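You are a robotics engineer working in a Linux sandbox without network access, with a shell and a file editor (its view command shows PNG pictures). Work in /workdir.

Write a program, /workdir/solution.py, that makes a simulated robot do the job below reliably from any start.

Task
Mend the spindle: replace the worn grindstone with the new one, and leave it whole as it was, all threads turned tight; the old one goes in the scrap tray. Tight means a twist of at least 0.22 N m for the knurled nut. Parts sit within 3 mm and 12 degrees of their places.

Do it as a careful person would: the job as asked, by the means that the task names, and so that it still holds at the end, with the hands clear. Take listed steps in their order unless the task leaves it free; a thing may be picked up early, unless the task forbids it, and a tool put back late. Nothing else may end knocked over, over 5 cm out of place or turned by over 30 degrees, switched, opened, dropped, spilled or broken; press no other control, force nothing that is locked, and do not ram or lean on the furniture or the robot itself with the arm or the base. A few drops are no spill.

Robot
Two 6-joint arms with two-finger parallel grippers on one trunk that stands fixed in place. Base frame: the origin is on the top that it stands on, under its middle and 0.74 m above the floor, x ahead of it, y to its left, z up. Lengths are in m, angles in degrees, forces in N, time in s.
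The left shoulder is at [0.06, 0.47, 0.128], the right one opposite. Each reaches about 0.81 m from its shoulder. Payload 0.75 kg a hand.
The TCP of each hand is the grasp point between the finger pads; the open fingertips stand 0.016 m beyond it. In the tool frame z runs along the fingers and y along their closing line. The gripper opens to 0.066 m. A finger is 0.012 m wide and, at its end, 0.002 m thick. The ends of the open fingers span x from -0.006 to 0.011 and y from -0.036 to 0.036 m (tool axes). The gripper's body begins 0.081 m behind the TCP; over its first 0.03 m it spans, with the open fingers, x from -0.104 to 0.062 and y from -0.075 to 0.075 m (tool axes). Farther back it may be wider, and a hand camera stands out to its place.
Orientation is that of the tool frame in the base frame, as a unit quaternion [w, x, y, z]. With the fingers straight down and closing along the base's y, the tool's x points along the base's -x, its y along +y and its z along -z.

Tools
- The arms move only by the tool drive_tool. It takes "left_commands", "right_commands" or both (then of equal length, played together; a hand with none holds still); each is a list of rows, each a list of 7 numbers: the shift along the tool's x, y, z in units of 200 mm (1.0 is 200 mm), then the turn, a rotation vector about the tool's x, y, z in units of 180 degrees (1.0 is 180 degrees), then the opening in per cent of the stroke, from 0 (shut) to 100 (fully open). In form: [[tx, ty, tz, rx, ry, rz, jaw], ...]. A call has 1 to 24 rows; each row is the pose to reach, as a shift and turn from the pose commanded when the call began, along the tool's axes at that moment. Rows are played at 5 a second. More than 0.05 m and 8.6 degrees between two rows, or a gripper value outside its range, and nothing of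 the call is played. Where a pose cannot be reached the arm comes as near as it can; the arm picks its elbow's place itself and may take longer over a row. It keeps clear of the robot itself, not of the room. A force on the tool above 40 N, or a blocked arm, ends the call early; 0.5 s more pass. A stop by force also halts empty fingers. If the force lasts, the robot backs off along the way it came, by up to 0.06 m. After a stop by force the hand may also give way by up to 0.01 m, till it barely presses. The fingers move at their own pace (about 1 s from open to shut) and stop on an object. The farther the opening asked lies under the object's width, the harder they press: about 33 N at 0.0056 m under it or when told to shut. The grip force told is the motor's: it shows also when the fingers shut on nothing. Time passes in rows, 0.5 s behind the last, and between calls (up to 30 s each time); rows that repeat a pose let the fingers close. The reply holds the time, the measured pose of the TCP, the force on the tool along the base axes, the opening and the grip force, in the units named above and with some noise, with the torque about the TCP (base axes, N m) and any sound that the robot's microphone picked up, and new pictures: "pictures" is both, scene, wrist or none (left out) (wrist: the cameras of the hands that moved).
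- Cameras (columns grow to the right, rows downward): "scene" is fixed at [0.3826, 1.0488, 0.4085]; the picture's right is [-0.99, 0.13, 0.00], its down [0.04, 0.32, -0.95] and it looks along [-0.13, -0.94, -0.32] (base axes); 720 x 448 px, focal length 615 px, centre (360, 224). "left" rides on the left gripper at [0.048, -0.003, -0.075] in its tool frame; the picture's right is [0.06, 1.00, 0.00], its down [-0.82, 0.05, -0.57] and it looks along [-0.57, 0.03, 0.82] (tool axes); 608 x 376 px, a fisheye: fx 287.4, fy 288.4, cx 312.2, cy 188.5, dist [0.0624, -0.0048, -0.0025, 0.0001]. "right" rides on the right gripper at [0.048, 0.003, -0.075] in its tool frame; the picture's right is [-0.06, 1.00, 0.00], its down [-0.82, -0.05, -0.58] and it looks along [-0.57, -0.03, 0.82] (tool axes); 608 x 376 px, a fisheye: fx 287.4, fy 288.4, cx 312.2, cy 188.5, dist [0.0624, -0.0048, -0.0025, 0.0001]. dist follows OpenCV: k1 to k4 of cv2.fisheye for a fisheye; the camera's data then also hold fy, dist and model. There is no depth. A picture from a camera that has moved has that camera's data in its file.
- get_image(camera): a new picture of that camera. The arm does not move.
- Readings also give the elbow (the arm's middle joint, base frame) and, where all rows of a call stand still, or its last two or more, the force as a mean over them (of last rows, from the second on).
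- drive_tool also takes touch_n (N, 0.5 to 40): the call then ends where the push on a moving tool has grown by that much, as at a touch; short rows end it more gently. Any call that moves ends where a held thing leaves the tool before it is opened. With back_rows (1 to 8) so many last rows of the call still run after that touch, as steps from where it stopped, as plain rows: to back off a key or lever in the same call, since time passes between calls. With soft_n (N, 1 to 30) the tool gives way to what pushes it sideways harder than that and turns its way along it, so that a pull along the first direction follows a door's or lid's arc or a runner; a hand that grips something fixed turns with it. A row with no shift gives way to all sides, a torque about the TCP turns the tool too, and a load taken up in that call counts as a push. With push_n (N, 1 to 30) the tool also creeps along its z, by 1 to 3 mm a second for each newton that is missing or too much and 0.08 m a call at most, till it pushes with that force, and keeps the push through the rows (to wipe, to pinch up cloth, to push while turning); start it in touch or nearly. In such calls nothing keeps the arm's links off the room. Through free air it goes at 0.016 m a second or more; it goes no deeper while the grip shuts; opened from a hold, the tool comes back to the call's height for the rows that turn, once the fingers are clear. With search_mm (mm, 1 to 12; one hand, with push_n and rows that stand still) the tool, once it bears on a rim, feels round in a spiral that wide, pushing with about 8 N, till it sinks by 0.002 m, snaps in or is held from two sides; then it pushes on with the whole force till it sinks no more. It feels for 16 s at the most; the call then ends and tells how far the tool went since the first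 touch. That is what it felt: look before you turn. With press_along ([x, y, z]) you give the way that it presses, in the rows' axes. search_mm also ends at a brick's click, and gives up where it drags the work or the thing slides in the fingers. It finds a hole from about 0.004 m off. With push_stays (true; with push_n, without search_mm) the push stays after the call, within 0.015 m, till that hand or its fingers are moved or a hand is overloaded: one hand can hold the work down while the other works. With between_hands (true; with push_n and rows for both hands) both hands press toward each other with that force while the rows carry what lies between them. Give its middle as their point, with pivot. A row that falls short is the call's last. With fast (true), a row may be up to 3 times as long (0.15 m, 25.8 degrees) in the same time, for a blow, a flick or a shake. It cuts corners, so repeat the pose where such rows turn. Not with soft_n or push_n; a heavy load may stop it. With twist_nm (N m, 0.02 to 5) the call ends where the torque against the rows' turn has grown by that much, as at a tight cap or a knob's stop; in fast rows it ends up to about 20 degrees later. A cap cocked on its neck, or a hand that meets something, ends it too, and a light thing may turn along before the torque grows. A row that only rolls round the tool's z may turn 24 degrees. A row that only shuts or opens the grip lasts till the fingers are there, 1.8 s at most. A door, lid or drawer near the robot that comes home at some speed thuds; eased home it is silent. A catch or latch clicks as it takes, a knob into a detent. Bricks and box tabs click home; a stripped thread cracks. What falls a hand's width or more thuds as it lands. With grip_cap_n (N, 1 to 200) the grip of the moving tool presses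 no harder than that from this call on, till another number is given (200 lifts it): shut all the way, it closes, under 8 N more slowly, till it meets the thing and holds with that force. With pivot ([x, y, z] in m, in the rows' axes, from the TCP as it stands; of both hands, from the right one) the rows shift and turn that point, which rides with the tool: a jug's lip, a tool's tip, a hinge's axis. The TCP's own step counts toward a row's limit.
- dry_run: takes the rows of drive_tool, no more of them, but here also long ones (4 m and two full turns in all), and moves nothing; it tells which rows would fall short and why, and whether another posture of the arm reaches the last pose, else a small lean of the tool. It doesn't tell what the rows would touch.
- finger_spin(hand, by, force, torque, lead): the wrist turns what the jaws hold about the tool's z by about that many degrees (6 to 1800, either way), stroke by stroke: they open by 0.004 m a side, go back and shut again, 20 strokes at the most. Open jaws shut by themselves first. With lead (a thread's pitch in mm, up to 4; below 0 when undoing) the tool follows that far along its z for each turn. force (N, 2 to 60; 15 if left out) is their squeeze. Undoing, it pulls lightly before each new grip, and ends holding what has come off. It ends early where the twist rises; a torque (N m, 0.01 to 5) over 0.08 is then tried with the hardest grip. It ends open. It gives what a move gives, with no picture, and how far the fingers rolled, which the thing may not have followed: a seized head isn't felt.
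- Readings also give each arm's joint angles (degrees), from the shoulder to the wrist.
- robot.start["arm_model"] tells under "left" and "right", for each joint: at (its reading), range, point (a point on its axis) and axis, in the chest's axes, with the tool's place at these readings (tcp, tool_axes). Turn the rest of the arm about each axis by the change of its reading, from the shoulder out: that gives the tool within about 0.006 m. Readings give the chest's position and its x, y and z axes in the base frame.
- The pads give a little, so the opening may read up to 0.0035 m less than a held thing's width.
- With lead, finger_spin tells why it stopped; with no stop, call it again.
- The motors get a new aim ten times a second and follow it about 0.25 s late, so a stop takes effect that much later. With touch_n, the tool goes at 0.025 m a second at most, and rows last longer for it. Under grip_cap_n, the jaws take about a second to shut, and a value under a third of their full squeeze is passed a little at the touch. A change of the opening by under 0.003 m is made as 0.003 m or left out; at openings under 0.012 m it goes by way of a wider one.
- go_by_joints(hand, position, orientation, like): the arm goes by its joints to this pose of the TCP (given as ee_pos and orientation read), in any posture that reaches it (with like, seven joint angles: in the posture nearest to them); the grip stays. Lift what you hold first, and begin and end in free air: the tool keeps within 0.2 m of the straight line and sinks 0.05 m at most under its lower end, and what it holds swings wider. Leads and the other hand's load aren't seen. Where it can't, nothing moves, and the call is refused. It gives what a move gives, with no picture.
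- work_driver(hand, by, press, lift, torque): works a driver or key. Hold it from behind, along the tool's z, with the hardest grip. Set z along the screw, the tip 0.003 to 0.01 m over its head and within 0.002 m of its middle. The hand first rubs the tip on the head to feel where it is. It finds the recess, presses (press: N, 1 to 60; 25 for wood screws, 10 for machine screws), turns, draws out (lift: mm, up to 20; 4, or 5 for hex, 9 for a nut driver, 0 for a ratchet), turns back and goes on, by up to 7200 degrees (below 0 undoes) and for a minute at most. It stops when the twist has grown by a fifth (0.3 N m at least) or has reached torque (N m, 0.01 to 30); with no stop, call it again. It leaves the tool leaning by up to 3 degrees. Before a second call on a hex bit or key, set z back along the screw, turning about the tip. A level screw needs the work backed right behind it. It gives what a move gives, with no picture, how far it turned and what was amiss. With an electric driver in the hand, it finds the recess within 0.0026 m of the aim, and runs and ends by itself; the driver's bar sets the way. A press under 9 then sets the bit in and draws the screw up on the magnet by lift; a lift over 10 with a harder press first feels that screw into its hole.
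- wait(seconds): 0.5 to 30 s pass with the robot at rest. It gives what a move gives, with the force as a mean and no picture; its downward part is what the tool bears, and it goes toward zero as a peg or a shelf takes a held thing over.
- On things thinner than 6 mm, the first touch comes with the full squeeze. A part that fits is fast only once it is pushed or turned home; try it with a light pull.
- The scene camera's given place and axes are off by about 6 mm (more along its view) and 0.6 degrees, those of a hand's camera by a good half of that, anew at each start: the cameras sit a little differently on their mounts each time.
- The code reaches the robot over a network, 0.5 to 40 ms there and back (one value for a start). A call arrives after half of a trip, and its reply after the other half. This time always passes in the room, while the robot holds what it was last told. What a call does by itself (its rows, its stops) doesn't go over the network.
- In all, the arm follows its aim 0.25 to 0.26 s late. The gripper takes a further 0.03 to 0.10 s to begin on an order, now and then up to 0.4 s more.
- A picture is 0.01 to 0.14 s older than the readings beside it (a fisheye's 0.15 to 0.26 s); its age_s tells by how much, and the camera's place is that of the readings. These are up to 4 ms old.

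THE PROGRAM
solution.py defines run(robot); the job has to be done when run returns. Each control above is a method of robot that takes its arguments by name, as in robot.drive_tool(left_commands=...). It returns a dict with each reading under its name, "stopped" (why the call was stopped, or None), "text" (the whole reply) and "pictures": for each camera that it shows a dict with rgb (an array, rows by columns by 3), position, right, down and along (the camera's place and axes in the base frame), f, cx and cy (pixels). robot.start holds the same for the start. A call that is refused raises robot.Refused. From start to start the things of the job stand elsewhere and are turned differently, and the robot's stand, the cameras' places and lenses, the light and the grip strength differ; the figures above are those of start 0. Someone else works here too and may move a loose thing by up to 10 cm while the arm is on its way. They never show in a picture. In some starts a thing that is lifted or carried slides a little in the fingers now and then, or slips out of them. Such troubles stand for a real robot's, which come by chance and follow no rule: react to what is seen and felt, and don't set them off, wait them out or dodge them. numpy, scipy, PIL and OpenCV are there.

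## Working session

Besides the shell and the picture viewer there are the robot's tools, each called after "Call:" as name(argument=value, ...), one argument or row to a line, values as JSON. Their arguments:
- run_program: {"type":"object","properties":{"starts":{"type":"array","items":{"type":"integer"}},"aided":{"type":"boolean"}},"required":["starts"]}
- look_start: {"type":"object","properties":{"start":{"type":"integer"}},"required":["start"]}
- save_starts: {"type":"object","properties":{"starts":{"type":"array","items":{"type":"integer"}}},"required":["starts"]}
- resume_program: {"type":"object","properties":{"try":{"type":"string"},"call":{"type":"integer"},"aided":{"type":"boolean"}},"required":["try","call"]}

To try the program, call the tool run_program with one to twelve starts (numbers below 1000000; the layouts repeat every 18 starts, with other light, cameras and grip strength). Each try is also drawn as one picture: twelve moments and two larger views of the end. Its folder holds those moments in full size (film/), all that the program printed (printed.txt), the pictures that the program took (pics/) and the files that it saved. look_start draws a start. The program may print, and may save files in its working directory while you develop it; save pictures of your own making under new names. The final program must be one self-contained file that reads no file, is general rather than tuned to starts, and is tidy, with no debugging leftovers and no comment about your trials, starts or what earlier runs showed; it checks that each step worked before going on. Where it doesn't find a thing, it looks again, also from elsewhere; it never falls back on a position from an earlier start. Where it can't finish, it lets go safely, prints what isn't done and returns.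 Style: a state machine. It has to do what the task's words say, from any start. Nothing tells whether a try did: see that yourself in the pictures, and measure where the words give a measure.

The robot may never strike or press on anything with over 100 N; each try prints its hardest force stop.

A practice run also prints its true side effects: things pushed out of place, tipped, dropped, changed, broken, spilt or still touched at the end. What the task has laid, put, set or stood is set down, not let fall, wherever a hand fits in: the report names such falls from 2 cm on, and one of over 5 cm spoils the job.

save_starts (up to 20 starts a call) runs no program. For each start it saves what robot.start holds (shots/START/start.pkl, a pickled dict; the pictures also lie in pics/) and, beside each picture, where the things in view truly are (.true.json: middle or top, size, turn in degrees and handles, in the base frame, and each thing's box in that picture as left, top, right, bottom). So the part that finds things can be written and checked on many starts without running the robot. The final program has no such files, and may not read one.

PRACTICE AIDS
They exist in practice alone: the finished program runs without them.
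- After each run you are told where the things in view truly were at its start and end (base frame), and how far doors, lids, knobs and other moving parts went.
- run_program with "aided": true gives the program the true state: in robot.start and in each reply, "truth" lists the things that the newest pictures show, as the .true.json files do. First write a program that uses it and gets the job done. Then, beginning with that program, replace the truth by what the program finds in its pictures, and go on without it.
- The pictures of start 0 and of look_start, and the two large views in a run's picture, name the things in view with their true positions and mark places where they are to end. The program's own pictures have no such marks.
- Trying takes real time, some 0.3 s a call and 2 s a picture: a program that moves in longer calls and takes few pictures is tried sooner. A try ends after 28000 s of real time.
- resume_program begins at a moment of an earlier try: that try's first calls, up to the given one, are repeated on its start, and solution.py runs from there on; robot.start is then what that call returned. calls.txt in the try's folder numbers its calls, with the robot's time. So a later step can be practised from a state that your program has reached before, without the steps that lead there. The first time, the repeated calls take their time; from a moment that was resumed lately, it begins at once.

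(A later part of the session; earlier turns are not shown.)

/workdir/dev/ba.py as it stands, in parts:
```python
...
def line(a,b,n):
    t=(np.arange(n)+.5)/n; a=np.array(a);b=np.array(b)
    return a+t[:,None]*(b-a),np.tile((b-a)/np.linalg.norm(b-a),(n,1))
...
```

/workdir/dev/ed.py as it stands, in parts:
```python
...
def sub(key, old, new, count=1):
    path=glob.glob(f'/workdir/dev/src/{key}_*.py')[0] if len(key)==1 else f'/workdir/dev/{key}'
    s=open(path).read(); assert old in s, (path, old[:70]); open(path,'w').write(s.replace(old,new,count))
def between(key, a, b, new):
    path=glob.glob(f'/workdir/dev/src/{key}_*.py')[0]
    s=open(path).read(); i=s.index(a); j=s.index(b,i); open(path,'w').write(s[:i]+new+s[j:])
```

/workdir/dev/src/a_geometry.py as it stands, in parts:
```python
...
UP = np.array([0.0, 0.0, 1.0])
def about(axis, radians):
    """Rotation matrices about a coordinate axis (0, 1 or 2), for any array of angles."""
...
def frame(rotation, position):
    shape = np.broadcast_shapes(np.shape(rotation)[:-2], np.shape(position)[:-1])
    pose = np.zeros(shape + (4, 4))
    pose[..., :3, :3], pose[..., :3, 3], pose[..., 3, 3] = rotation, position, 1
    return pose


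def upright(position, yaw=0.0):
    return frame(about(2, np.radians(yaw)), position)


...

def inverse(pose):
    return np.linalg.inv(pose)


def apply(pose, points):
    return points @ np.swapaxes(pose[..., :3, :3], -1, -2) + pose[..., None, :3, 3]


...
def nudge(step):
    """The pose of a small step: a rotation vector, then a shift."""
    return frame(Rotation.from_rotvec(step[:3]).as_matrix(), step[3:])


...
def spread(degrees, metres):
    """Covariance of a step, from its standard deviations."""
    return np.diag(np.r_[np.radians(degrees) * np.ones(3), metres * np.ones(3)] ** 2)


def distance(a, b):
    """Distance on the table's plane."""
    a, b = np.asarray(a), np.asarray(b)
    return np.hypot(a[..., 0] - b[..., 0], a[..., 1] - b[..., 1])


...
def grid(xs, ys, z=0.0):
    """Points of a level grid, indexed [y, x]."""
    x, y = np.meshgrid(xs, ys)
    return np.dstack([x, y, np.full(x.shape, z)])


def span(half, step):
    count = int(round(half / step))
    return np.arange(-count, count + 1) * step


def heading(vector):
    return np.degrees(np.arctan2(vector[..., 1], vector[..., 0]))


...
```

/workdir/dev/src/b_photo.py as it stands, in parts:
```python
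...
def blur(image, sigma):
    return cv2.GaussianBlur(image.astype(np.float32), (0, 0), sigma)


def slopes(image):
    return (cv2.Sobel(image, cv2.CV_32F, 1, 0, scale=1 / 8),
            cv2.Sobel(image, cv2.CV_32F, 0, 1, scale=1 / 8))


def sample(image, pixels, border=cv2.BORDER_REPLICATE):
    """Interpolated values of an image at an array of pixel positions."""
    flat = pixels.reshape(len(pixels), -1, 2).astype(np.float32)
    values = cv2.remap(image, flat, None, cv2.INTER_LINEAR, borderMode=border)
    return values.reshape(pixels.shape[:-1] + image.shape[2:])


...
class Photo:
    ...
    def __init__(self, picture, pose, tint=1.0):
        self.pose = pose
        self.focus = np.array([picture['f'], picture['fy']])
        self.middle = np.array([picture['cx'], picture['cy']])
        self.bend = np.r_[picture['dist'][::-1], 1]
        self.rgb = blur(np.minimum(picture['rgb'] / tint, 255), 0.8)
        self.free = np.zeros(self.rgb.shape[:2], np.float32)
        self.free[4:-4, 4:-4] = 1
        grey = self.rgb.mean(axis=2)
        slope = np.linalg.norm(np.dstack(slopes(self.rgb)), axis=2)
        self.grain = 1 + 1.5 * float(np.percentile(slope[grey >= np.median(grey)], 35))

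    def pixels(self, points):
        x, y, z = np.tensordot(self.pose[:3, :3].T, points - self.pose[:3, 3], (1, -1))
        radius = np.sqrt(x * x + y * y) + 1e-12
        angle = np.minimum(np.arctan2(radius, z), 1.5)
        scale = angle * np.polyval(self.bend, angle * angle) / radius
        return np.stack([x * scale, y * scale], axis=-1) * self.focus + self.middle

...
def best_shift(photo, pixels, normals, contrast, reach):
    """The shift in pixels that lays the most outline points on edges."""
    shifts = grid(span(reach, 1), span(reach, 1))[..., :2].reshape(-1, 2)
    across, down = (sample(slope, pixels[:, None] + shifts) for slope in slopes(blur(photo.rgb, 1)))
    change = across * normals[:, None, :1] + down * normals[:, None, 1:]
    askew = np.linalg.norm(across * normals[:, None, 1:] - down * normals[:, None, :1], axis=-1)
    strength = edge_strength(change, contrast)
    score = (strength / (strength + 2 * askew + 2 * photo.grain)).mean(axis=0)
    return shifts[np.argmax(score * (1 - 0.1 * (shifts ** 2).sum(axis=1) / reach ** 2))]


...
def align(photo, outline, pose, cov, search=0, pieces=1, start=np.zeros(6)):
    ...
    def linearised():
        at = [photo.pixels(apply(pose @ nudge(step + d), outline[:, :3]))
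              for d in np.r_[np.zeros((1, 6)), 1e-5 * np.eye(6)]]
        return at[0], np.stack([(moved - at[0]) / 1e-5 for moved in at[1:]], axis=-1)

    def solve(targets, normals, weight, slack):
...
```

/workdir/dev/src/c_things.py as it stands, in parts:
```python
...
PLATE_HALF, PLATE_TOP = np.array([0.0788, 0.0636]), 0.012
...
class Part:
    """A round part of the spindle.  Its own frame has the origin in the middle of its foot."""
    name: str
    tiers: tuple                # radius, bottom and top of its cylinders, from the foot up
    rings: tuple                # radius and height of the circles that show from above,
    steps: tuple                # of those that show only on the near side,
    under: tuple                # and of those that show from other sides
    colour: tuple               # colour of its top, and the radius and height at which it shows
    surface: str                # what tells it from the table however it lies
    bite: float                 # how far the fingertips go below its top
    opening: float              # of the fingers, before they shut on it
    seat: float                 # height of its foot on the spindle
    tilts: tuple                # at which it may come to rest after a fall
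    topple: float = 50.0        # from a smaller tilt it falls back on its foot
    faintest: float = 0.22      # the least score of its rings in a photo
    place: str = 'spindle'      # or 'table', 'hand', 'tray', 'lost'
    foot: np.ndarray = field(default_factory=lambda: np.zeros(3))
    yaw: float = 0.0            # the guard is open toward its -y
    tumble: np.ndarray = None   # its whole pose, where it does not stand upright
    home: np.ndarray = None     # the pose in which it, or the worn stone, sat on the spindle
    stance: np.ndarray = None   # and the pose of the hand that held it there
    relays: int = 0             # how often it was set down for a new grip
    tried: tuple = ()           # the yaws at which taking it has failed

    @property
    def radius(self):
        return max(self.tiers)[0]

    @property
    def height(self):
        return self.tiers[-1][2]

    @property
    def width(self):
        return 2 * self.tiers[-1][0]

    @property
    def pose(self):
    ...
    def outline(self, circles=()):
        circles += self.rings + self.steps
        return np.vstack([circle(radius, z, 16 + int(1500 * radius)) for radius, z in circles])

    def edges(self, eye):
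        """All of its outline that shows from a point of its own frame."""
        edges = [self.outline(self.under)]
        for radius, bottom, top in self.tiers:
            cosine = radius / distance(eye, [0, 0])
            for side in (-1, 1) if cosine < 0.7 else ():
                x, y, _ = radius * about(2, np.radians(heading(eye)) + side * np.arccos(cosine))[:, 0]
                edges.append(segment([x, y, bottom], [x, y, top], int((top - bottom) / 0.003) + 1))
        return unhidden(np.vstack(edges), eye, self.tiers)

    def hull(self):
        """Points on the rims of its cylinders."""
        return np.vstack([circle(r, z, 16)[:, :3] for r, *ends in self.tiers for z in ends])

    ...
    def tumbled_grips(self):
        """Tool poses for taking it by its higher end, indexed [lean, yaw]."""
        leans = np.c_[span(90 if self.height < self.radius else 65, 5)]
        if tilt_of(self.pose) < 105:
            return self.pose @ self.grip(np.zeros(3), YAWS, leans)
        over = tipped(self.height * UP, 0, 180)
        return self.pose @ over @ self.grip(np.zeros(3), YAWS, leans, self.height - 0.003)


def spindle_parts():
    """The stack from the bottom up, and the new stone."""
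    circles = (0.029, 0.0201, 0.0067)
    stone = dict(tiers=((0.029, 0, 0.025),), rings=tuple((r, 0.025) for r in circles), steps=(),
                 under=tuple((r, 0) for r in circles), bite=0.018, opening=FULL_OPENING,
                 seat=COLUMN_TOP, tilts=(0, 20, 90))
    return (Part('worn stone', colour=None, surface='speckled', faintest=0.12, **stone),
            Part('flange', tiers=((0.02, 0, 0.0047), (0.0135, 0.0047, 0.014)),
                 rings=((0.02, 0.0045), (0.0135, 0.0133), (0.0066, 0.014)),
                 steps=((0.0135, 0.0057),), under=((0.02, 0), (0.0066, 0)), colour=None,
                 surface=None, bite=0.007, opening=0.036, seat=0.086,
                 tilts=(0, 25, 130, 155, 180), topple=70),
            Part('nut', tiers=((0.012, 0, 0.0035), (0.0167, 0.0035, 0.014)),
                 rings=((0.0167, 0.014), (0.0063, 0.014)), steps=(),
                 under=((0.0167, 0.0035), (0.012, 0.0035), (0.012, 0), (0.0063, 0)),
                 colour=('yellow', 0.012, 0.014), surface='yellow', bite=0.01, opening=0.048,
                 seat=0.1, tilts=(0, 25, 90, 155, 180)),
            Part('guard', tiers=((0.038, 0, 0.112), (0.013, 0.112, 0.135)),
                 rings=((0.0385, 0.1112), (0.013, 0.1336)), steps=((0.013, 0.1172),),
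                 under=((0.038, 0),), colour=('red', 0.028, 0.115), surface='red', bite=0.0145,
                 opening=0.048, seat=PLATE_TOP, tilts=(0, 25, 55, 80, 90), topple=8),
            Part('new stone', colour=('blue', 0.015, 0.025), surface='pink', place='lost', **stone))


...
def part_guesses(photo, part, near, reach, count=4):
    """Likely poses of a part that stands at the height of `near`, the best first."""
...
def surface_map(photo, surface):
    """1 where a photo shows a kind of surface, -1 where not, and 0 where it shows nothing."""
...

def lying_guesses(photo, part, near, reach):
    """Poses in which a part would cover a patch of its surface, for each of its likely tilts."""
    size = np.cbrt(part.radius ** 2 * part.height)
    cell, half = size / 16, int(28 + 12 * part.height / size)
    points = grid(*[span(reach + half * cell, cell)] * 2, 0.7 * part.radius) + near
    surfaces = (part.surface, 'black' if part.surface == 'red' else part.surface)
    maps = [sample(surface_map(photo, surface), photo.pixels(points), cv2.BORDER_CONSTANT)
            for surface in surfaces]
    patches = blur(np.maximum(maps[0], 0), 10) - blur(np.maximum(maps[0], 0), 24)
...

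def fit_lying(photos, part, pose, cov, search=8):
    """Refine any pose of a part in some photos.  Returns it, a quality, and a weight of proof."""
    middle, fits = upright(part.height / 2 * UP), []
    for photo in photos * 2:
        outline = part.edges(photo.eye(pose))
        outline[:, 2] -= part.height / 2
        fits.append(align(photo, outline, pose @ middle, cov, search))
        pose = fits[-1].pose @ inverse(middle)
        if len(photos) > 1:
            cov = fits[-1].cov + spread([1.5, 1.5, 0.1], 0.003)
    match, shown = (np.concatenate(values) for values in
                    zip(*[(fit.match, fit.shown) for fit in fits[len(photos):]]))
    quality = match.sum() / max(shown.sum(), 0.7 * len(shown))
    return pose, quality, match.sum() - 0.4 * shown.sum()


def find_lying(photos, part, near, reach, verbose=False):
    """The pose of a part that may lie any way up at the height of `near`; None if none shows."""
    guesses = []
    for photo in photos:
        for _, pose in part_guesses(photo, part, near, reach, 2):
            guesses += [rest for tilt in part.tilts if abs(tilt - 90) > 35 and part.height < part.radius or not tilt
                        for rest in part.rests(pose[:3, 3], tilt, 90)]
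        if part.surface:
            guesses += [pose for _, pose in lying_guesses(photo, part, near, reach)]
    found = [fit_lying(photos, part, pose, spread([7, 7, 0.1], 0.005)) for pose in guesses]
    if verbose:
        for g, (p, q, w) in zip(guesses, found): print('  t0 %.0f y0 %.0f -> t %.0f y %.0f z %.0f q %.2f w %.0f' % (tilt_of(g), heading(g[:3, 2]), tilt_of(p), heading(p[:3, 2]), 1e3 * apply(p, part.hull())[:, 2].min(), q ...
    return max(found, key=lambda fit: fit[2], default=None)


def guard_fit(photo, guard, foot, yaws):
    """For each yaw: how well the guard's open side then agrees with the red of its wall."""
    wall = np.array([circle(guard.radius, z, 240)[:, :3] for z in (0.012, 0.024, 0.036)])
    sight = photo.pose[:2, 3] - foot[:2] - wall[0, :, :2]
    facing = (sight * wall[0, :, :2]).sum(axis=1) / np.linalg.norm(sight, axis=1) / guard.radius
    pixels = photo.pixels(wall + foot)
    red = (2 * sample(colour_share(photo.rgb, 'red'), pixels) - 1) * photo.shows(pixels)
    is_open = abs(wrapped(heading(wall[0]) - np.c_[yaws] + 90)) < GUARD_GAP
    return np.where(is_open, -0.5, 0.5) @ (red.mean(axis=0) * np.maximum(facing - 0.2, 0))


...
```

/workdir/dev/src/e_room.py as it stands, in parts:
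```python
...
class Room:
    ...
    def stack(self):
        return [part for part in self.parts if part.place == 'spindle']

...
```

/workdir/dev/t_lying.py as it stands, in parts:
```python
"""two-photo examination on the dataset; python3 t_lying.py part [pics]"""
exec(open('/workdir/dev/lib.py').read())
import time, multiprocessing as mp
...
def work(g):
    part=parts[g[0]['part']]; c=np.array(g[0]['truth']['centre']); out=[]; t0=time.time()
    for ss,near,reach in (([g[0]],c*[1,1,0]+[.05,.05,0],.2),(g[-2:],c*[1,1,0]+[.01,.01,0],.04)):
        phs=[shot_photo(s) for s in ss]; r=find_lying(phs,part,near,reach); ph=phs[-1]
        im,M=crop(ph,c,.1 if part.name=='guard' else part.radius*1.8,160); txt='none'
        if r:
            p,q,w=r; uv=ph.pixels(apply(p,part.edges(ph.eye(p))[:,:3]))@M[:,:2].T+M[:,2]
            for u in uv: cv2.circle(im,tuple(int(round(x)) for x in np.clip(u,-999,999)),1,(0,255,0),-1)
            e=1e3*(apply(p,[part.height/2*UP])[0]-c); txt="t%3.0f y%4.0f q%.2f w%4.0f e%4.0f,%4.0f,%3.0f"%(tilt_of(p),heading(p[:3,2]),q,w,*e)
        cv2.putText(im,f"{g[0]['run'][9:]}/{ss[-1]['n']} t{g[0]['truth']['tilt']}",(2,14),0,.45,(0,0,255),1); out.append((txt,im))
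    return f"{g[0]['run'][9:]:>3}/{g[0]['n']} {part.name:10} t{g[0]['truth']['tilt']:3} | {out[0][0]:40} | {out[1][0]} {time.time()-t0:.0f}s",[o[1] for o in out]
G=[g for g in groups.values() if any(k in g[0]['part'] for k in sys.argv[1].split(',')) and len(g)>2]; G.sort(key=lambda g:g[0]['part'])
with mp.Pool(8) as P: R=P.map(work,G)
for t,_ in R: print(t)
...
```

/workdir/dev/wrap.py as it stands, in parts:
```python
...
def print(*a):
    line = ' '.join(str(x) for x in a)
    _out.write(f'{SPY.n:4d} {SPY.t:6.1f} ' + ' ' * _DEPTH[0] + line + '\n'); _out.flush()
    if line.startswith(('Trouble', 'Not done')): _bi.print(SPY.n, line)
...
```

```bash
cd /workdir; cat dev/ed.py; cp -r dev/src dev/src_v3b; cat > /tmp/e.py <<'E'
import sys; sys.path.insert(0,'/workdir/dev')
from ed import *
sub('a',"""    return frame(Rotation.from_rotvec(step[:3]).as_matrix(), step[3:])""","""    return frame(Rotation.from_rotvec(step[..., :3]).as_matrix(), step[..., 3:])""")
sub('a',"""def inverse(pose):""",'''def lean_of(tool):
    """Degrees by which a hand leans about its closing line."""
    return np.degrees(np.arctan2(tool[..., 2, 0], -tool[..., 2, 2]))


def inverse(pose):''')
sub('b',"""        at = [photo.pixels(apply(pose @ nudge(step + d), outline[:, :3]))
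              for d in np.r_[np.zeros((1, 6)), 1e-5 * np.eye(6)]]
        return at[0], np.stack([(moved - at[0]) / 1e-5 for moved in at[1:]], axis=-1)
""","""        at = photo.pixels(apply(pose @ nudge(step + 1e-5 * np.eye(7, 6, -1)), outline[:, :3]))
        return at[0], np.moveaxis(at[1:] - at[0], 0, -1) / 1e-5
""")
sub('b',"""for slope in slopes(blur(photo.rgb, 1)))""","""for slope in photo.slopes)""")
sub('b',"""        self.free = np.zeros(self.rgb.shape[:2], np.float32)
""","""        self.slopes = slopes(blur(self.rgb, 1))
        self.free = np.zeros(self.rgb.shape[:2], np.float32)
""")
between('c','def lying_guesses(','def fit_lying(','''def covering(photo, part, pose, point, cell, windows):
    """Shift a pose till its silhouette covers most of maps of the level round a point.

    There is a map for each of the part's tiers.  Returns the cover and the pose."""
    eye, size, play = photo.pose[:3, 3], len(windows[0]), 14
    sight = apply(pose, part.hull()) - eye
    shadow = eye + sight * (point - eye)[2] / sight[:, 2:]
    corners = np.int32(np.round((shadow - shadow.mean(axis=0))[:, :2] / cell)) + size // 2 - play
    cover = 0
    for window, rims in zip(windows, np.split(corners, len(part.tiers))):
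        shape = np.zeros((size - 2 * play,) * 2, np.float32)
        cv2.fillConvexPoly(shape, cv2.convexHull(rims), 1)
        cover = cover + cv2.matchTemplate(window, shape, cv2.TM_CCORR)
    _, best, _, (x, y) = cv2.minMaxLoc(cover)
    shift = point - shadow.mean(axis=0) + cell * np.array([x - play, y - play, 0])
    return best, upright(shift) @ pose


def patch_guesses(photo, part, near, reach):
    """Poses in which a part would cover a patch of its surface, at each of its likely tilts."""
    size = np.cbrt(part.radius ** 2 * part.height)
    cell, half = size / 16, int(28 + 12 * part.height / size)
    points = grid(*[span(reach + half * cell, cell)] * 2, 0.7 * part.radius) + near
    maps = [sample(surface_map(photo, surface), photo.pixels(points), cv2.BORDER_CONSTANT)
            for surface in part.surfaces]
    patches = blur(np.maximum(maps[0], 0), 10) - blur(np.maximum(maps[0], 0), 24)
    patches[distance(points, near) > reach] = 0
    peaks = np.argwhere((patches == cv2.dilate(patches, np.ones((25, 25)))) & (patches > 0.15))
    for y, x in sorted(peaks.tolist(), key=lambda peak: -patches[tuple(peak)])[:3]:
        windows = [cv2.getRectSubPix(each, (2 * half + 1,) * 2, (x, y)) for each in maps]
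        for tilt in part.tilts:
            rests = part.rests(points[y, x] - 0.7 * part.radius * UP, tilt, 10)
            found = [covering(photo, part, pose, points[y, x], cell, windows) for pose in rests]
            covers = np.array([cover for cover, _ in found])
            opposite = np.cos(2 * np.pi * (np.arange(len(found)) - covers.argmax()) / len(found)) < 0
            for k in {covers.argmax(), np.argmax(covers * opposite)}:
                if covers[k] > 100:
                    yield found[k][1]


''')
between('c','def find_lying(','def guard_fit(','''def find_lying(photos, part, near, reach):
    """Fits of a part that may lie any way up at the height of `near`, the best first."""
    tilts = [tilt for tilt in part.tilts if tilt == 0 or (part.flat and abs(tilt - 90) > 35)]
    guesses = []
    for photo in photos:
        for _, pose in part_guesses(photo, part, near, reach, 2):
            guesses += [rest for tilt in tilts for rest in part.rests(pose[:3, 3], tilt, 90)]
        if part.surfaces:
            guesses += patch_guesses(photo, part, near, reach)
    fits = [fit_lying(photos, part, pose, spread([7, 7, 0.1], 0.005)) for pose in guesses]
    return sorted(fits, key=lambda fit: -fit[2])


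''')
sub('c',"    surface: str                # what tells it from the table however it lies","    surfaces: tuple             # what tells its tiers from the table however it lies")
sub('c',"surface='speckled', faintest","surfaces=('speckled',), faintest")
sub('c',"surface=None,","surfaces=(),")
sub('c',"surface='yellow', bite=0.01, opening=0.048,\n                 seat","surfaces=('yellow', 'yellow'), bite=0.01,\n                 opening=0.048, seat")
sub('c',"""colour=('red', 0.028, 0.115), surface='red', bite=0.0145,
                 opening=0.048, seat=PLATE_TOP, tilts=(0, 25, 55, 80, 90), topple=8),
            Part('new stone', colour=('blue', 0.015, 0.025), surface='pink', place='lost', **stone))""","""colour=('red', 0.028, 0.115), surfaces=('red', 'black'),
                 bite=0.0145, opening=0.048, seat=PLATE_TOP, tilts=(0, 25, 55, 80, 90), topple=8),
            Part('new stone', colour=('blue', 0.015, 0.025), surfaces=('pink',), place='lost',
                 **stone))""")
sub('c',"""    @property
    def pose(self):""","""    @property
    def flat(self):
        return self.height < self.radius

    @property
    def pose(self):""")
sub('c',"span(90 if self.height < self.radius else 65, 5)","span(90 if self.flat else 65, 5)")
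sub('c',"""                x, y, _ = radius * about(2, np.radians(heading(eye)) + side * np.arccos(cosine))[:, 0]
""","""                angle = np.radians(heading(eye)) + side * np.arccos(cosine)
                x, y = radius * np.cos(angle), radius * np.sin(angle)
""")
E
python3 /tmp/e.py; sed -i 's/r=find_lying(phs,part,near,reach);/r=(find_lying(phs,part,near,reach) or [None])[0];/; s/mp.Pool(8)/mp.Pool(2)/' dev/t_lying.py; time python3 dev/t_lying.py guard,stone,flange,nut
```

```text
import glob
def sub(key, old, new, count=1):
    path=glob.glob(f'/workdir/dev/src/{key}_*.py')[0] if len(key)==1 else f'/workdir/dev/{key}'
    s=open(path).read(); assert old in s, (path, old[:70]); open(path,'w').write(s.replace(old,new,count))
def between(key, a, b, new):
    path=glob.glob(f'/workdir/dev/src/{key}_*.py')[0]
    s=open(path).read(); i=s.index(a); j=s.index(b,i); open(path,'w').write(s[:i]+new+s[j:])
100/351 flange     t  0 | t  3 y  94 q0.88 w  75 e   2,   5, -0    | t  2 y -89 q0.79 w 123 e   5,   8,  4 11s
103/356 flange     t 21 | t 21 y -47 q0.87 w  73 e  -3,   0, -3    | t 21 y -46 q0.77 w 112 e  -1,   1,  2 11s
104/355 flange     t  0 | t  2 y-160 q0.91 w  70 e   3,   5, -1    | t  1 y-127 q0.84 w 138 e   9,   7, -1 11s
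107/325 flange     t180 | t 23 y  -1 q0.57 w  27 e  34, -73, -2    | t177 y  35 q0.80 w  77 e  16,   8, 11 8s
 90/345 flange     t175 | t170 y 149 q0.69 w  25 e 235,  50, -2    | t175 y -96 q0.73 w  62 e   3,   1, -2 10s
 93/403 flange     t  0 | t  1 y -81 q0.87 w  71 e   2,   1, -2    | t  1 y -32 q0.88 w 150 e   2,   3,  1 10s
 94/345 flange     t180 | t176 y -72 q1.00 w  58 e   4,  -3, -1    | t178 y -65 q0.97 w 108 e   4,  -2,  3 10s
 95/327 flange     t  0 | t150 y  69 q0.68 w  29 e 118,  61,-72    | t121 y 111 q0.57 w  37 e -11,  19,-45 11s
 97/355 flange     t  8 | t  8 y 154 q0.93 w  81 e   7,   2,  1    | t  9 y 153 q0.90 w 158 e   7,   3, -1 11s
100/554 guard      t 90 | t 88 y  43 q0.78 w  93 e  -0,  -1, -7    | t 89 y  43 q0.82 w 203 e   1,   1, -0 10s
102/432 guard      t 80 | t 85 y 136 q0.66 w  46 e   1,   3, -2    | t 84 y 134 q0.76 w 170 e   2,   8, -5 13s
103/477 guard      t 90 | t 92 y -83 q0.81 w  75 e  -4,  -2, -3    | t 93 y -83 q0.80 w 176 e  -3,   1, -1 12s
104/483 guard      t 90 | t 91 y  90 q0.81 w  84 e   3,   3, -1    | t 88 y  90 q0.81 w 174 e   1,   1, -3 12s
107/453 guard      t 90 | t 89 y -32 q0.67 w  45 e  10,   8, -2    | t 88 y -31 q0.71 w 138 e  10,   5, -4 12s
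 90/451 guard      t 80 | t 80 y 106 q0.67 w  51 e   1,   0, -5    | t 83 y 105 q0.81 w 177 e   4,   0,  0 11s
 94/449 guard      t 53 | t 53 y -18 q0.79 w  71 e   2,  -2,  0    | t 53 y -18 q0.85 w 216 e   2,  -1,  1 13s
 97/467 guard      t 90 | t 91 y 124 q0.86 w  70 e   7,   3,  3    | t 90 y 125 q0.78 w 167 e   4,   3, -5 13s
102/329 new stone  t 90 | t 98 y -23 q0.70 w  60 e   1,   9, -9    | t 86 y 156 q0.67 w 102 e   1,  -0,-11 5s
104/312 new stone  t 90 | t 84 y 121 q0.76 w  73 e   5,   2,-18    | t 91 y 120 q0.76 w 130 e   5,  -0, -4 5s
107/367 new stone  t 21 | t 21 y 139 q0.93 w  91 e   4,   3,  0    | t 21 y 135 q0.92 w 180 e   4,   3,  1 9s
 90/313 new stone  t 90 | t 94 y -40 q0.83 w  85 e   1,   3, -5    | t 89 y 140 q0.82 w 150 e  -0,   0,  1 4s
 93/369 new stone  t 90 | t 88 y-153 q0.76 w  73 e   5,  -1, -9    | t 90 y-150 q0.75 w 132 e   3,   2, -3 4s
 95/393 new stone  t180 | t  9 y 138 q0.93 w  88 e  -0,  -2, -4    | t  1 y  60 q0.93 w 181 e  -4,  -1, -0 9s
 97/306 new stone  t 90 | t 91 y 119 q0.83 w  77 e   6,  -1, -2    | t 90 y -60 q0.80 w 142 e   4,   3, -3 5s
100/203 nut        t 90 | t 87 y 100 q0.86 w  51 e  -4,   2, -0    | t 87 y 100 q0.78 w  87 e  -3,   3, -1 17s
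100/248 nut        t180 | t  8 y  43 q1.00 w  54 e  -6,   3, -4    | t179 y 106 q0.79 w 113 e  -3,   4,  2 16s
103/258 nut        t 90 | t 82 y-102 q0.78 w  77 e  -3,   3,  3    | t 89 y  81 q0.75 w  91 e  -4,   3,  4 13s
103/307 nut        t180 | t169 y  -7 q0.76 w  53 e   0,   3, -5    | t179 y -93 q0.75 w 104 e  -3,   2,  2 13s
104/197 nut        t 90 | t 95 y-151 q0.83 w  91 e   6,   4,  6    | t 91 y-150 q0.83 w 104 e   5,   4,  8 15s
104/243 nut        t180 | t179 y -77 q0.87 w  59 e   5,   3,  6    | t179 y  20 q0.79 w 114 e   8,   6,  4 15s
 90/210 nut        t 90 | t 88 y  99 q0.88 w 101 e   4,   1,  9    | t 90 y 100 q0.80 w  98 e   0,   1,  2 16s
 90/253 nut        t180 | t 73 y -44 q0.79 w  56 e  77, -48, 11    | t179 y -59 q0.78 w 114 e   3,   0, -1 18s
 92/215 nut        t 90 | t 90 y-151 q0.66 w  33 e  -6,   2,  2    | t 91 y-150 q0.84 w 109 e  -4,   2,  5 17s
 93/255 nut        t 90 | t 97 y  32 q0.80 w  84 e   1,   1,  5    | t 89 y  30 q0.74 w  81 e   4,   7, -0 12s
 95/210 nut        t 90 | t 91 y 109 q0.77 w  52 e  -6,   2, -0    | t 93 y 112 q0.84 w 136 e  -3,  -0,  6 18s
 95/253 nut        t180 | t  3 y-112 q0.99 w  52 e  -8,   1, -4    | t179 y-120 q0.76 w 106 e  -9,   1, -0 15s
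 97/216 nut        t 90 | t 91 y 121 q0.80 w  57 e   5,   1,  4    | t 91 y 123 q0.81 w 105 e   4,   2,  3 12s
 97/266 nut        t180 | t172 y-165 q0.79 w  54 e   2,   1, -4    | t180 y  61 q0.84 w 131 e   4,   2,  1 14s
100/497 nut        t  0 | t  3 y -50 q1.00 w  54 e   0,   7,  3    | t  1 y-148 q0.88 w  89 e   2,   7,  2 15s
103/440 nut        t 90 | t 90 y  35 q0.75 w  48 e  -3,   2,  1    | t 90 y  36 q0.85 w 111 e  -4,   4,  2 13s
104/446 nut        t180 | t178 y 106 q0.85 w  56 e   5,   4,  3    | t178 y  22 q0.80 w 116 e   2,   4,  2 15s
 90/416 nut        t180 | t168 y-152 q0.78 w  54 e  -2,  -2, -5    | t179 y-177 q0.77 w 110 e   2,   1,  1 17s
 95/431 nut        t  0 | t 11 y  59 q1.00 w  55 e  -7,  -3, -4    | t  1 y-112 q0.98 w 108 e  -5,   2, -1 17s
 97/424 nut        t180 | t178 y  40 q0.77 w  55 e   8,   5, -2    | t178 y  62 q0.80 w 118 e   5,   3,  1 18s
100/416 worn stone t158 | t 87 y  33 q0.55 w  30 e  -9,  -4, -3    | t 21 y  31 q0.74 w 119 e   5,   5,  1 6s
102/260 worn stone t 90 | t 89 y -69 q0.66 w  47 e  -2,   5, -2    | t 21 y-102 q0.52 w  40 e  -1,   5, -6 5s
103/324 worn stone t 90 | t 90 y -31 q0.60 w  35 e  -0,   2, -2    | t 92 y -29 q0.67 w 103 e  -0,   4, -7 4s
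104/392 worn stone t 90 | t 82 y-169 q0.86 w  68 e  45,-116, -3    | t 90 y  27 q0.70 w 105 e   7,   6,  4 5s
107/294 worn stone t 90 | t 88 y  45 q0.61 w  38 e  16,   8, -3    | t 91 y  41 q0.77 w 141 e  18,  10, -1 4s
 90/379 worn stone t 18 | t 12 y -56 q0.69 w  51 e   3,   1,  5    | t 14 y -62 q0.74 w 117 e   2,   2, -1 9s
 94/306 worn stone t 90 | t 30 y  32 q0.60 w  34 e  -2,  -6, -5    | t 90 y-149 q0.61 w  78 e  -1,  -7, -1 8s
 95/274 worn stone t 90 | t 90 y  49 q0.60 w  36 e  -5,  -4, -2    | t 88 y-130 q0.82 w 152 e  -1,  -4, -2 8s
 97/392 worn stone t 90 | t 86 y 128 q0.78 w  77 e   5,   5, -5    | t 90 y -51 q0.69 w 103 e   6,   1,  0 5s
real	5m5.134s
user	9m43.186s
sys	0m2.848s
```

```bash
cd /workdir; grep -n "Trouble\|recover\|seek" runs/035_start102/out.txt | head; awk '$1>=160 && $1<=235' runs/035_start102/out.txt | cut -c1-190 | head -70
```

```text
133: 193  268.4 Trouble: the left arm did not get there: stopped in row 5 (left hand): the held thing left the tool; the commanded pose is now the measured one
134: 193  268.4 recover 
184: 270  350.6  seek flange
196: 274  354.6  seek flange
208: 278  358.5  seek flange
226: 304  379.8 recover 
290: 390  479.5 recover 
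 162  235.0   comes_up left 12 = True F [-0.9, 3.4, -0.5, -4.5, -4.8]
 163  236.2  take nut table
 163  236.2  = left 
 163  236.2  park left spindle
 163  236.2   choose_spot left spindle = (240.0,20.0,0.0)@80 
 164  239.9   travel . left (240.0,20.4,48.0) y80/l0 = None miss (1.8,0.1,2.0)
 165  239.9    fit_part . nut (241.9,20.0,30.0)@80 . = ((241.6,20.0,29.5)@80, 0.9748) 
 165  239.9    fit_part . nut (241.6,20.0,29.5)@80 . = ((241.6,20.1,29.4)@80, 0.9748) 
 165  239.9   check_hold left nut = . hold (0.3,0.2,20.5) w 0.0326 tip 0.6 err(5.6,5.0,4.5) tilt 1 yaw -61.0
 165  239.9   set_down left (240.0,20.0,0.0)@80
 174  246.8    lower left (240.2,20.4,2.5) y80/l0 5 = True miss (-1.1,-0.4,22.2) F [-1.2, 4.1, 6.7]
 176  250.5   let_go left table = None 
 176  250.5 flange_off 
 176  250.5  take flange table
 176  250.5   choose_grip flange table = (left, -60, 0) 
 176  250.5   take_hold left flange -60 0
 178  256.7    travel . left (251.0,179.0,162.0) y-60/l-0 = None miss (-1.6,-1.6,4.5)
 179  256.7     fit_part . flange (249.7,181.2,86.0)@0 . = ((250.3,181.7,89.2)@0, 0.7253) 
 179  256.7    track . flange = True (250.3,181.7,89.2) err(3.3,4.7,3.2) tilt 0 yaw -135.0
 185  262.0    settle left (251.6,179.6,125.2) y-60/l-0 = None miss (-0.2,-0.6,1.3) 0.3deg
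 186  262.0     fit_part . flange (250.3,181.7,89.2)@0 . = ((250.4,181.7,89.2)@0, 0.8552) 
 186  262.0    track . flange = True (250.4,181.7,89.2) err(3.4,4.7,3.2) tilt 0 yaw -135.0
 190  265.1    lower left (251.7,179.5,112.2) y-60/l-0 5 = False miss (-0.4,-1.5,-0.1) F [0.7, -1.0, 2.6]
 192  266.2     fit_part . flange (250.4,181.7,89.2)@-60 . = ((249.9,182.2,91.1)@-60, 0.6799) 
 192  266.2     fit_part . flange (249.9,182.2,91.1)@-60 . = ((249.3,182.7,92.3)@-60, 0.5226) 
 192  266.2    check_hold left flange = . hold (3.9,0.3,20.7) w 0.0255 tip 0.0 err(2.9,5.2,5.1) tilt 0 yaw -135.0
 192  266.2   = True w 0.0255 hold (3.9,0.3,20.7)
 193  268.4   ** stopped: stopped in row 5 (left hand): the held thing left the tool; the commanded pose is now the measured one heard: None
 193  268.4 Trouble: the left arm did not get there: stopped in row 5 (left hand): the held thing left the tool; the commanded pose is now the measured one
 193  268.4 recover 
 195  271.1 take worn stone table
 195  271.1  choose_grip worn stone table = (left, -60, 5) 
 195  271.1  take_hold left worn stone -60 5
 197  273.2   travel . left (251.3,178.5,148.2) y-60/l5 = None miss (-0.3,-0.7,3.9)
 198  273.2    fit_part . worn stone (249.7,181.2,61.0)@0 . = ((250.5,181.2,64.1)@0, 0.4295) 
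 198  273.2   track . worn stone = True (250.5,181.2,64.1) err(3.5,4.2,3.1) tilt 0 yaw -135.0
 201  276.2   settle left (252.1,178.5,111.2) y-60/l5 = None miss (-0.1,0.2,1.2) 0.3deg
 202  276.2    fit_part . worn stone (250.5,181.2,64.1)@0 . = ((251.0,181.4,62.7)@0, 0.3903) 
 202  276.2   track . worn stone = True (251.0,181.4,62.7) err(4.0,4.4,1.7) tilt 0 yaw -135.0
 209  281.6   lower left (252.6,178.7,85.8) y-60/l5 5 = False miss (0.3,0.3,-0.3) F [0.5, -0.7, 2.2]
 211  282.7    fit_part . worn stone (251.0,181.4,62.7)@-60 . = ((251.6,181.4,64.2)@-60, 0.3675) 
 211  282.7    fit_part . worn stone (251.6,181.4,64.2)@-60 . = ((251.0,182.3,65.3)@-60, 0.3743) 
 211  282.7   check_hold left worn stone = . hold (1.0,0.0,20.9) w 0.057 tip 0.0 err(3.6,4.4,3.2) tilt 0 yaw -135.0
 211  282.7  = True w 0.057 hold (1.0,0.0,20.9)
 212  284.9 = left 
 212  284.9 park left table
 212  284.9  choose_spot left table = (360.0,280.0,0.0)@70 
 214  291.4  travel . left (361.1,282.6,48.8) y70/l5 = None miss (1.2,-0.9,5.5)
 215  291.4   fit_part . worn stone (361.4,278.9,33.6)@70 . = ((361.6,279.3,32.6)@70, 0.4624) 
 215  291.4   fit_part . worn stone (361.6,279.3,32.6)@70 . = ((360.9,277.2,34.8)@70, 0.5189) 
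 215  291.4  check_hold left worn stone = . hold (0.3,-0.0,21.8) w 0.057 tip 1.0 err(1.6,7.3,2.6) tilt 1 yaw -5.0
 215  291.4  set_down left (360.0,280.0,0.0)@70
 224  298.2   lower left (360.8,282.1,3.7) y70/l5 5 = True miss (0.8,-0.7,20.5) F [0.8, -0.9, 6.7]
 226  301.6  let_go left table = None 
 226  301.6 turn_over worn stone 2.1739592677886894 left (361.9,285.1,23.4) y80/l40
 229  305.2 travel . left (361.9,285.1,93.4) y80/l40 = None miss (-0.4,0.6,0.1)
 232  308.0 settle left (361.9,285.1,53.4) y80/l40 = None miss (0.1,0.3,1.0) 0.4deg
```

```bash
cd /workdir; python3 - <<'E'
import glob,re,collections,numpy as np
D=collections.defaultdict(list)
for f in glob.glob('runs/03[12]_start*/out.txt'):
    L=[l for l in open(f) if l[:4].strip().isdigit()]; state=None
    for i,l in enumerate(L):
        w=l.split()
        if l[12]!=' ' : state=w[2]
        if w[2]=='track' and 'fit_part' in L[i-1]:
            q=float(re.findall(r', ([\d.e-]+)\)\s*$',L[i-1])[0]); name=l.split('track . ')[1].split(' =')[0]
            ctx='seek' if any('seek' in x for x in L[i-5:i]) else 'letgo' if any('let_go' in x for x in L[i-3:i]) else 'grip'
            D[name,ctx].append(q)
for k,v in sorted(D.items()): print(k,len(v),np.round(np.percentile(v,[0,2,10,50,100]),2), np.round(sorted(v)[:8],2))
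E
```

```text
('flange', 'grip') 43 [0.01 0.35 0.65 0.78 0.92] [0.01 0.41 0.52 0.65 0.65 0.66 0.66 0.68]
('flange', 'letgo') 20 [0.58 0.59 0.64 0.8  0.95] [0.58 0.61 0.65 0.66 0.67 0.7  0.74 0.77]
('flange', 'seek') 1 [0.86 0.86 0.86 0.86 0.86] [0.86]
('guard', 'grip') 46 [0.84 0.84 0.86 0.9  0.96] [0.84 0.84 0.85 0.85 0.86 0.86 0.86 0.86]
('guard', 'letgo') 18 [0.86 0.86 0.87 0.91 0.95] [0.86 0.86 0.88 0.88 0.88 0.89 0.89 0.9 ]
('guard', 'seek') 2 [0.89 0.89 0.89 0.9  0.9 ] [0.89 0.9 ]
('new stone', 'grip') 1 [0. 0. 0. 0. 0.] [0.]
('new stone', 'letgo') 20 [0.53 0.54 0.55 0.64 0.83] [0.53 0.54 0.55 0.57 0.61 0.62 0.62 0.63]
('nut', 'grip') 448 [0.   0.77 0.83 0.89 1.  ] [0.   0.73 0.74 0.74 0.75 0.76 0.76 0.76]
('worn stone', 'grip') 41 [0.33 0.38 0.43 0.5  0.78] [0.33 0.39 0.39 0.42 0.43 0.43 0.44 0.44]
```

```bash
cd /workdir; grep -n "free way" runs/03[45]*/out.txt runs/03[45]*/printed.txt | head; grep -v fit_part runs/034_start102/out.txt | tail -22 | cut -c1-200; ls runs/034_start102/snap*; grep -v fit_part runs/035_start100/out.txt | grep -B6 -A3 "turn_over" | cut -c1-200
```

```text
runs/034_start102/printed.txt:1:nut test: the right arm finds no free way
runs/035_start100/printed.txt:1:stone test: the right arm finds no free way
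    ~~~~~~~~~^^^^^^^^^^^^^^^^^^^^^^^^^^^^^^^^^^^^^
  File "solution.py", line 1936, in traced
    try: r = fn(*a, **k)
             ~~^^^^^^^^^
  File "solution.py", line 1691, in park
    pose = self.choose_spot(arm, goal)
  File "solution.py", line 1936, in traced
    try: r = fn(*a, **k)
             ~~^^^^^^^^^
  File "solution.py", line 1538, in choose_spot
    onward = {each: self.onward_costs(each, part, goal).min(axis=1) for each in self.arms}
                    ~~~~~~~~~~~~~~~~~^^^^^^^^^^^^^^^^^^
  File "solution.py", line 1505, in onward_costs
    costs = self.fitting_costs(arm, part, poses)
  File "solution.py", line 1495, in fitting_costs
    return np.where(possible, (angle_between(poses, part.stance) / 4.5) ** 2, np.inf)
                               ~~~~~~~~~~~~~^^^^^^^^^^^^^^^^^^^^
  File "solution.py", line 110, in angle_between
    trace = (a[..., :3, :3] * b[..., :3, :3]).sum(axis=(-1, -2))
                              ~^^^^^^^^^^^^^
TypeError: 'NoneType' object is not subscriptable

runs/034_start102/snap_0_survey.pkl
runs/034_start102/snap_164_recover.pkl
runs/034_start102/snap_166_flange_off.pkl
runs/034_start102/snap_192_take.pkl
runs/034_start102/snap_212_park.pkl
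runs/034_start102/snap_21_gauge.pkl
runs/034_start102/snap_28_guard_off.pkl
runs/034_start102/snap_56_nut_off.pkl
 265  340.9  choose_spot right table = (220.0,0.0,0.0)@30 
 266  343.4  travel . right (223.4,2.4,49.8) y30/l21 = None miss (2.9,1.5,8.8)
 267  343.4  check_hold right new stone = . hold (-2.9,0.6,21.8) w 0.0573 tip 0.8 err(1.9,-3.0,-2.9) tilt 0 yaw 118.0
 267  343.4  set_down right (220.0,0.0,0.0)@30
 280  353.2   lower right (224.1,2.0,3.6) y30/l20 5 = True miss (0.5,-0.3,15.0) F [0.1, 1.1, 5.3]
 282  356.7  let_go right table = None 
 282  356.7 turn_over new stone 1.3847927955569188 right (218.3,-5.9,17.9) y-110/l40
 286  366.2 travel . right (218.3,-5.9,87.9) y-110/l40 = None miss (1.8,0.4,5.0)
 292  372.0 settle right (218.3,-5.9,47.9) y-110/l40 = None miss (0.5,-0.0,3.5) 0.6deg
 301  378.8 lower right (218.3,-5.9,17.9) y-110/l40 = False miss (0.3,-0.5,-0.1) F [0.0, 0.3, 2.5]
```

```bash
cd /workdir; cat dev/t_plan.py
```

```text
"""offline planning check with true layouts"""
from lib import *
from t_cal import Fake
import time
def layout(s):
    T={}
    for f in glob.glob(f'/workdir/shots/{s}/pics/*.true.json'):
        for t in json.load(open(f))['things']:
            if 'centre' in t: T[t['name']]=t
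    D=pickle.load(open('/tmp/surv.pkl','rb'))
    if s in D: T={**D[s][2],**T}
    return T
def setup(s):
    T=layout(s); j=Job(Fake(s)); r=j.room; P=lambda n: upright(np.r_[T[n]['centre'][:2],0],T[n]['yaw'])
    r.spindle=P('wheel guard'); r.tray=P('scrap tray'); r.leaflet=P('leaflet') if 'leaflet' in T else upright([.43,.02,0],-135); r.ground=0
    for p in j.parts[:4]: p.foot=r.spindle[:3,3]+p.seat*UP
    j.guard.yaw=T['wheel guard']['yaw']; j.new.foot=P('new grindstone')[:3,3]; j.new.place='table'
    pts=grid(np.arange(0,.6,.02),span(.5,.02)).reshape(-1,3); loc=apply(inverse(r.spindle),pts)
    r.spots=pts[(loc[:,1]>-.3)&(loc[:,1]<.45)]
    j.worker=min(j.arms,key=lambda a:distance(a.shoulder,j.guard.foot)); return j
def desc(p): return f"{heading(-p[:3,0]):.0f}/{np.degrees(np.arcsin(p[2,0])):.0f}"
def take(j,p,goal):
    if p is j.nut and p.place=='spindle': arm,yaw,lean=j.worker,j.stroke[1],j.nut_lean
    else: arm,yaw,lean=j.choose_grip(p,goal)
    g=p.grip(p.foot,yaw,lean)
    if p is not j.guard: p.yaw=yaw
    h=j.new if p is j.worn else p
    if h.home is None: h.home,h.stance=p.pose,g
    arm.hold=inverse(g)@p.pose; arm.load=p; p.place='hand'; return arm,f'{arm.side[0]}{desc(g)}'
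def park(j,arm,goal):
    P=j.choose_spot(arm,goal); p=arm.load; p.foot=P[:3,3]; p.yaw=heading(P[:3,0]); p.place='table'; arm.load=None
    return f'>({P[0,3]:.2f},{P[1,3]:.2f})'
if __name__=='__main__':
  for s in map(int,sys.argv[1:]) if sys.argv[1:] else range(18):
    j=setup(s); t0=time.time(); j.choose_stroke(); h=[a for a in j.arms if a is not j.worker][0]
    j.room.ground=LEAFLET_TOP-.01; hc=j.look_costs(h,j.guard.foot+.05*UP,25,h.sign*110)[1].min(); j.room.ground=0; j.gauged=[j.worker]+[h]*int(hc<=5)
    o=f'{s:2d} h{hc:.1f} stroke {j.stroke[0]}..{j.stroke[1]}/{j.nut_lean}'
    try:
        for p in (j.guard,j.nut,j.flange):
            a,d=take(j,p,'table'); o+=f' {p.name[0].upper()}:{d}'+park(j,a,'spindle')
        for p,goal in ((j.worn,'tray'),(j.new,'spindle'),(j.flange,'spindle'),(j.nut,'spindle'),(j.guard,'spindle')):
            o+=f' {p.name[:3]}:'
            for k in range(3):
                a,d=take(j,p,goal); o+=d
                if goal=='tray':
                    foot=j.room.tray[:3,3]+.004*UP; c=j.room.handling_cost(a,p,upright(foot,YAWS)@inverse(a.hold),foot).min(); x=f'/{j.look_costs(a,foot)[1].min():.1f}'
                else:
                    homes=p.home[None] if p is j.guard else upright(j.room.seat(p),YAWS); foot=j.room.seat(p)
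                    cs=j.fitting_costs(a,p,homes@inverse(a.hold)); c=cs.min(); R=(homes[np.argmin(cs)]@inverse(a.hold))[:3,:3]
                    x=''
                if c<=p.relay_cost+1: o+=f'[{c:.1f}{x}]'; p.place=goal; p.foot=foot; a.load=None; break
                o+=park(j,a,goal); p.relays+=1
    except Setback as e: o+=' !!'+str(e)
    print(o,f'{time.time()-t0:.1f}s')
```

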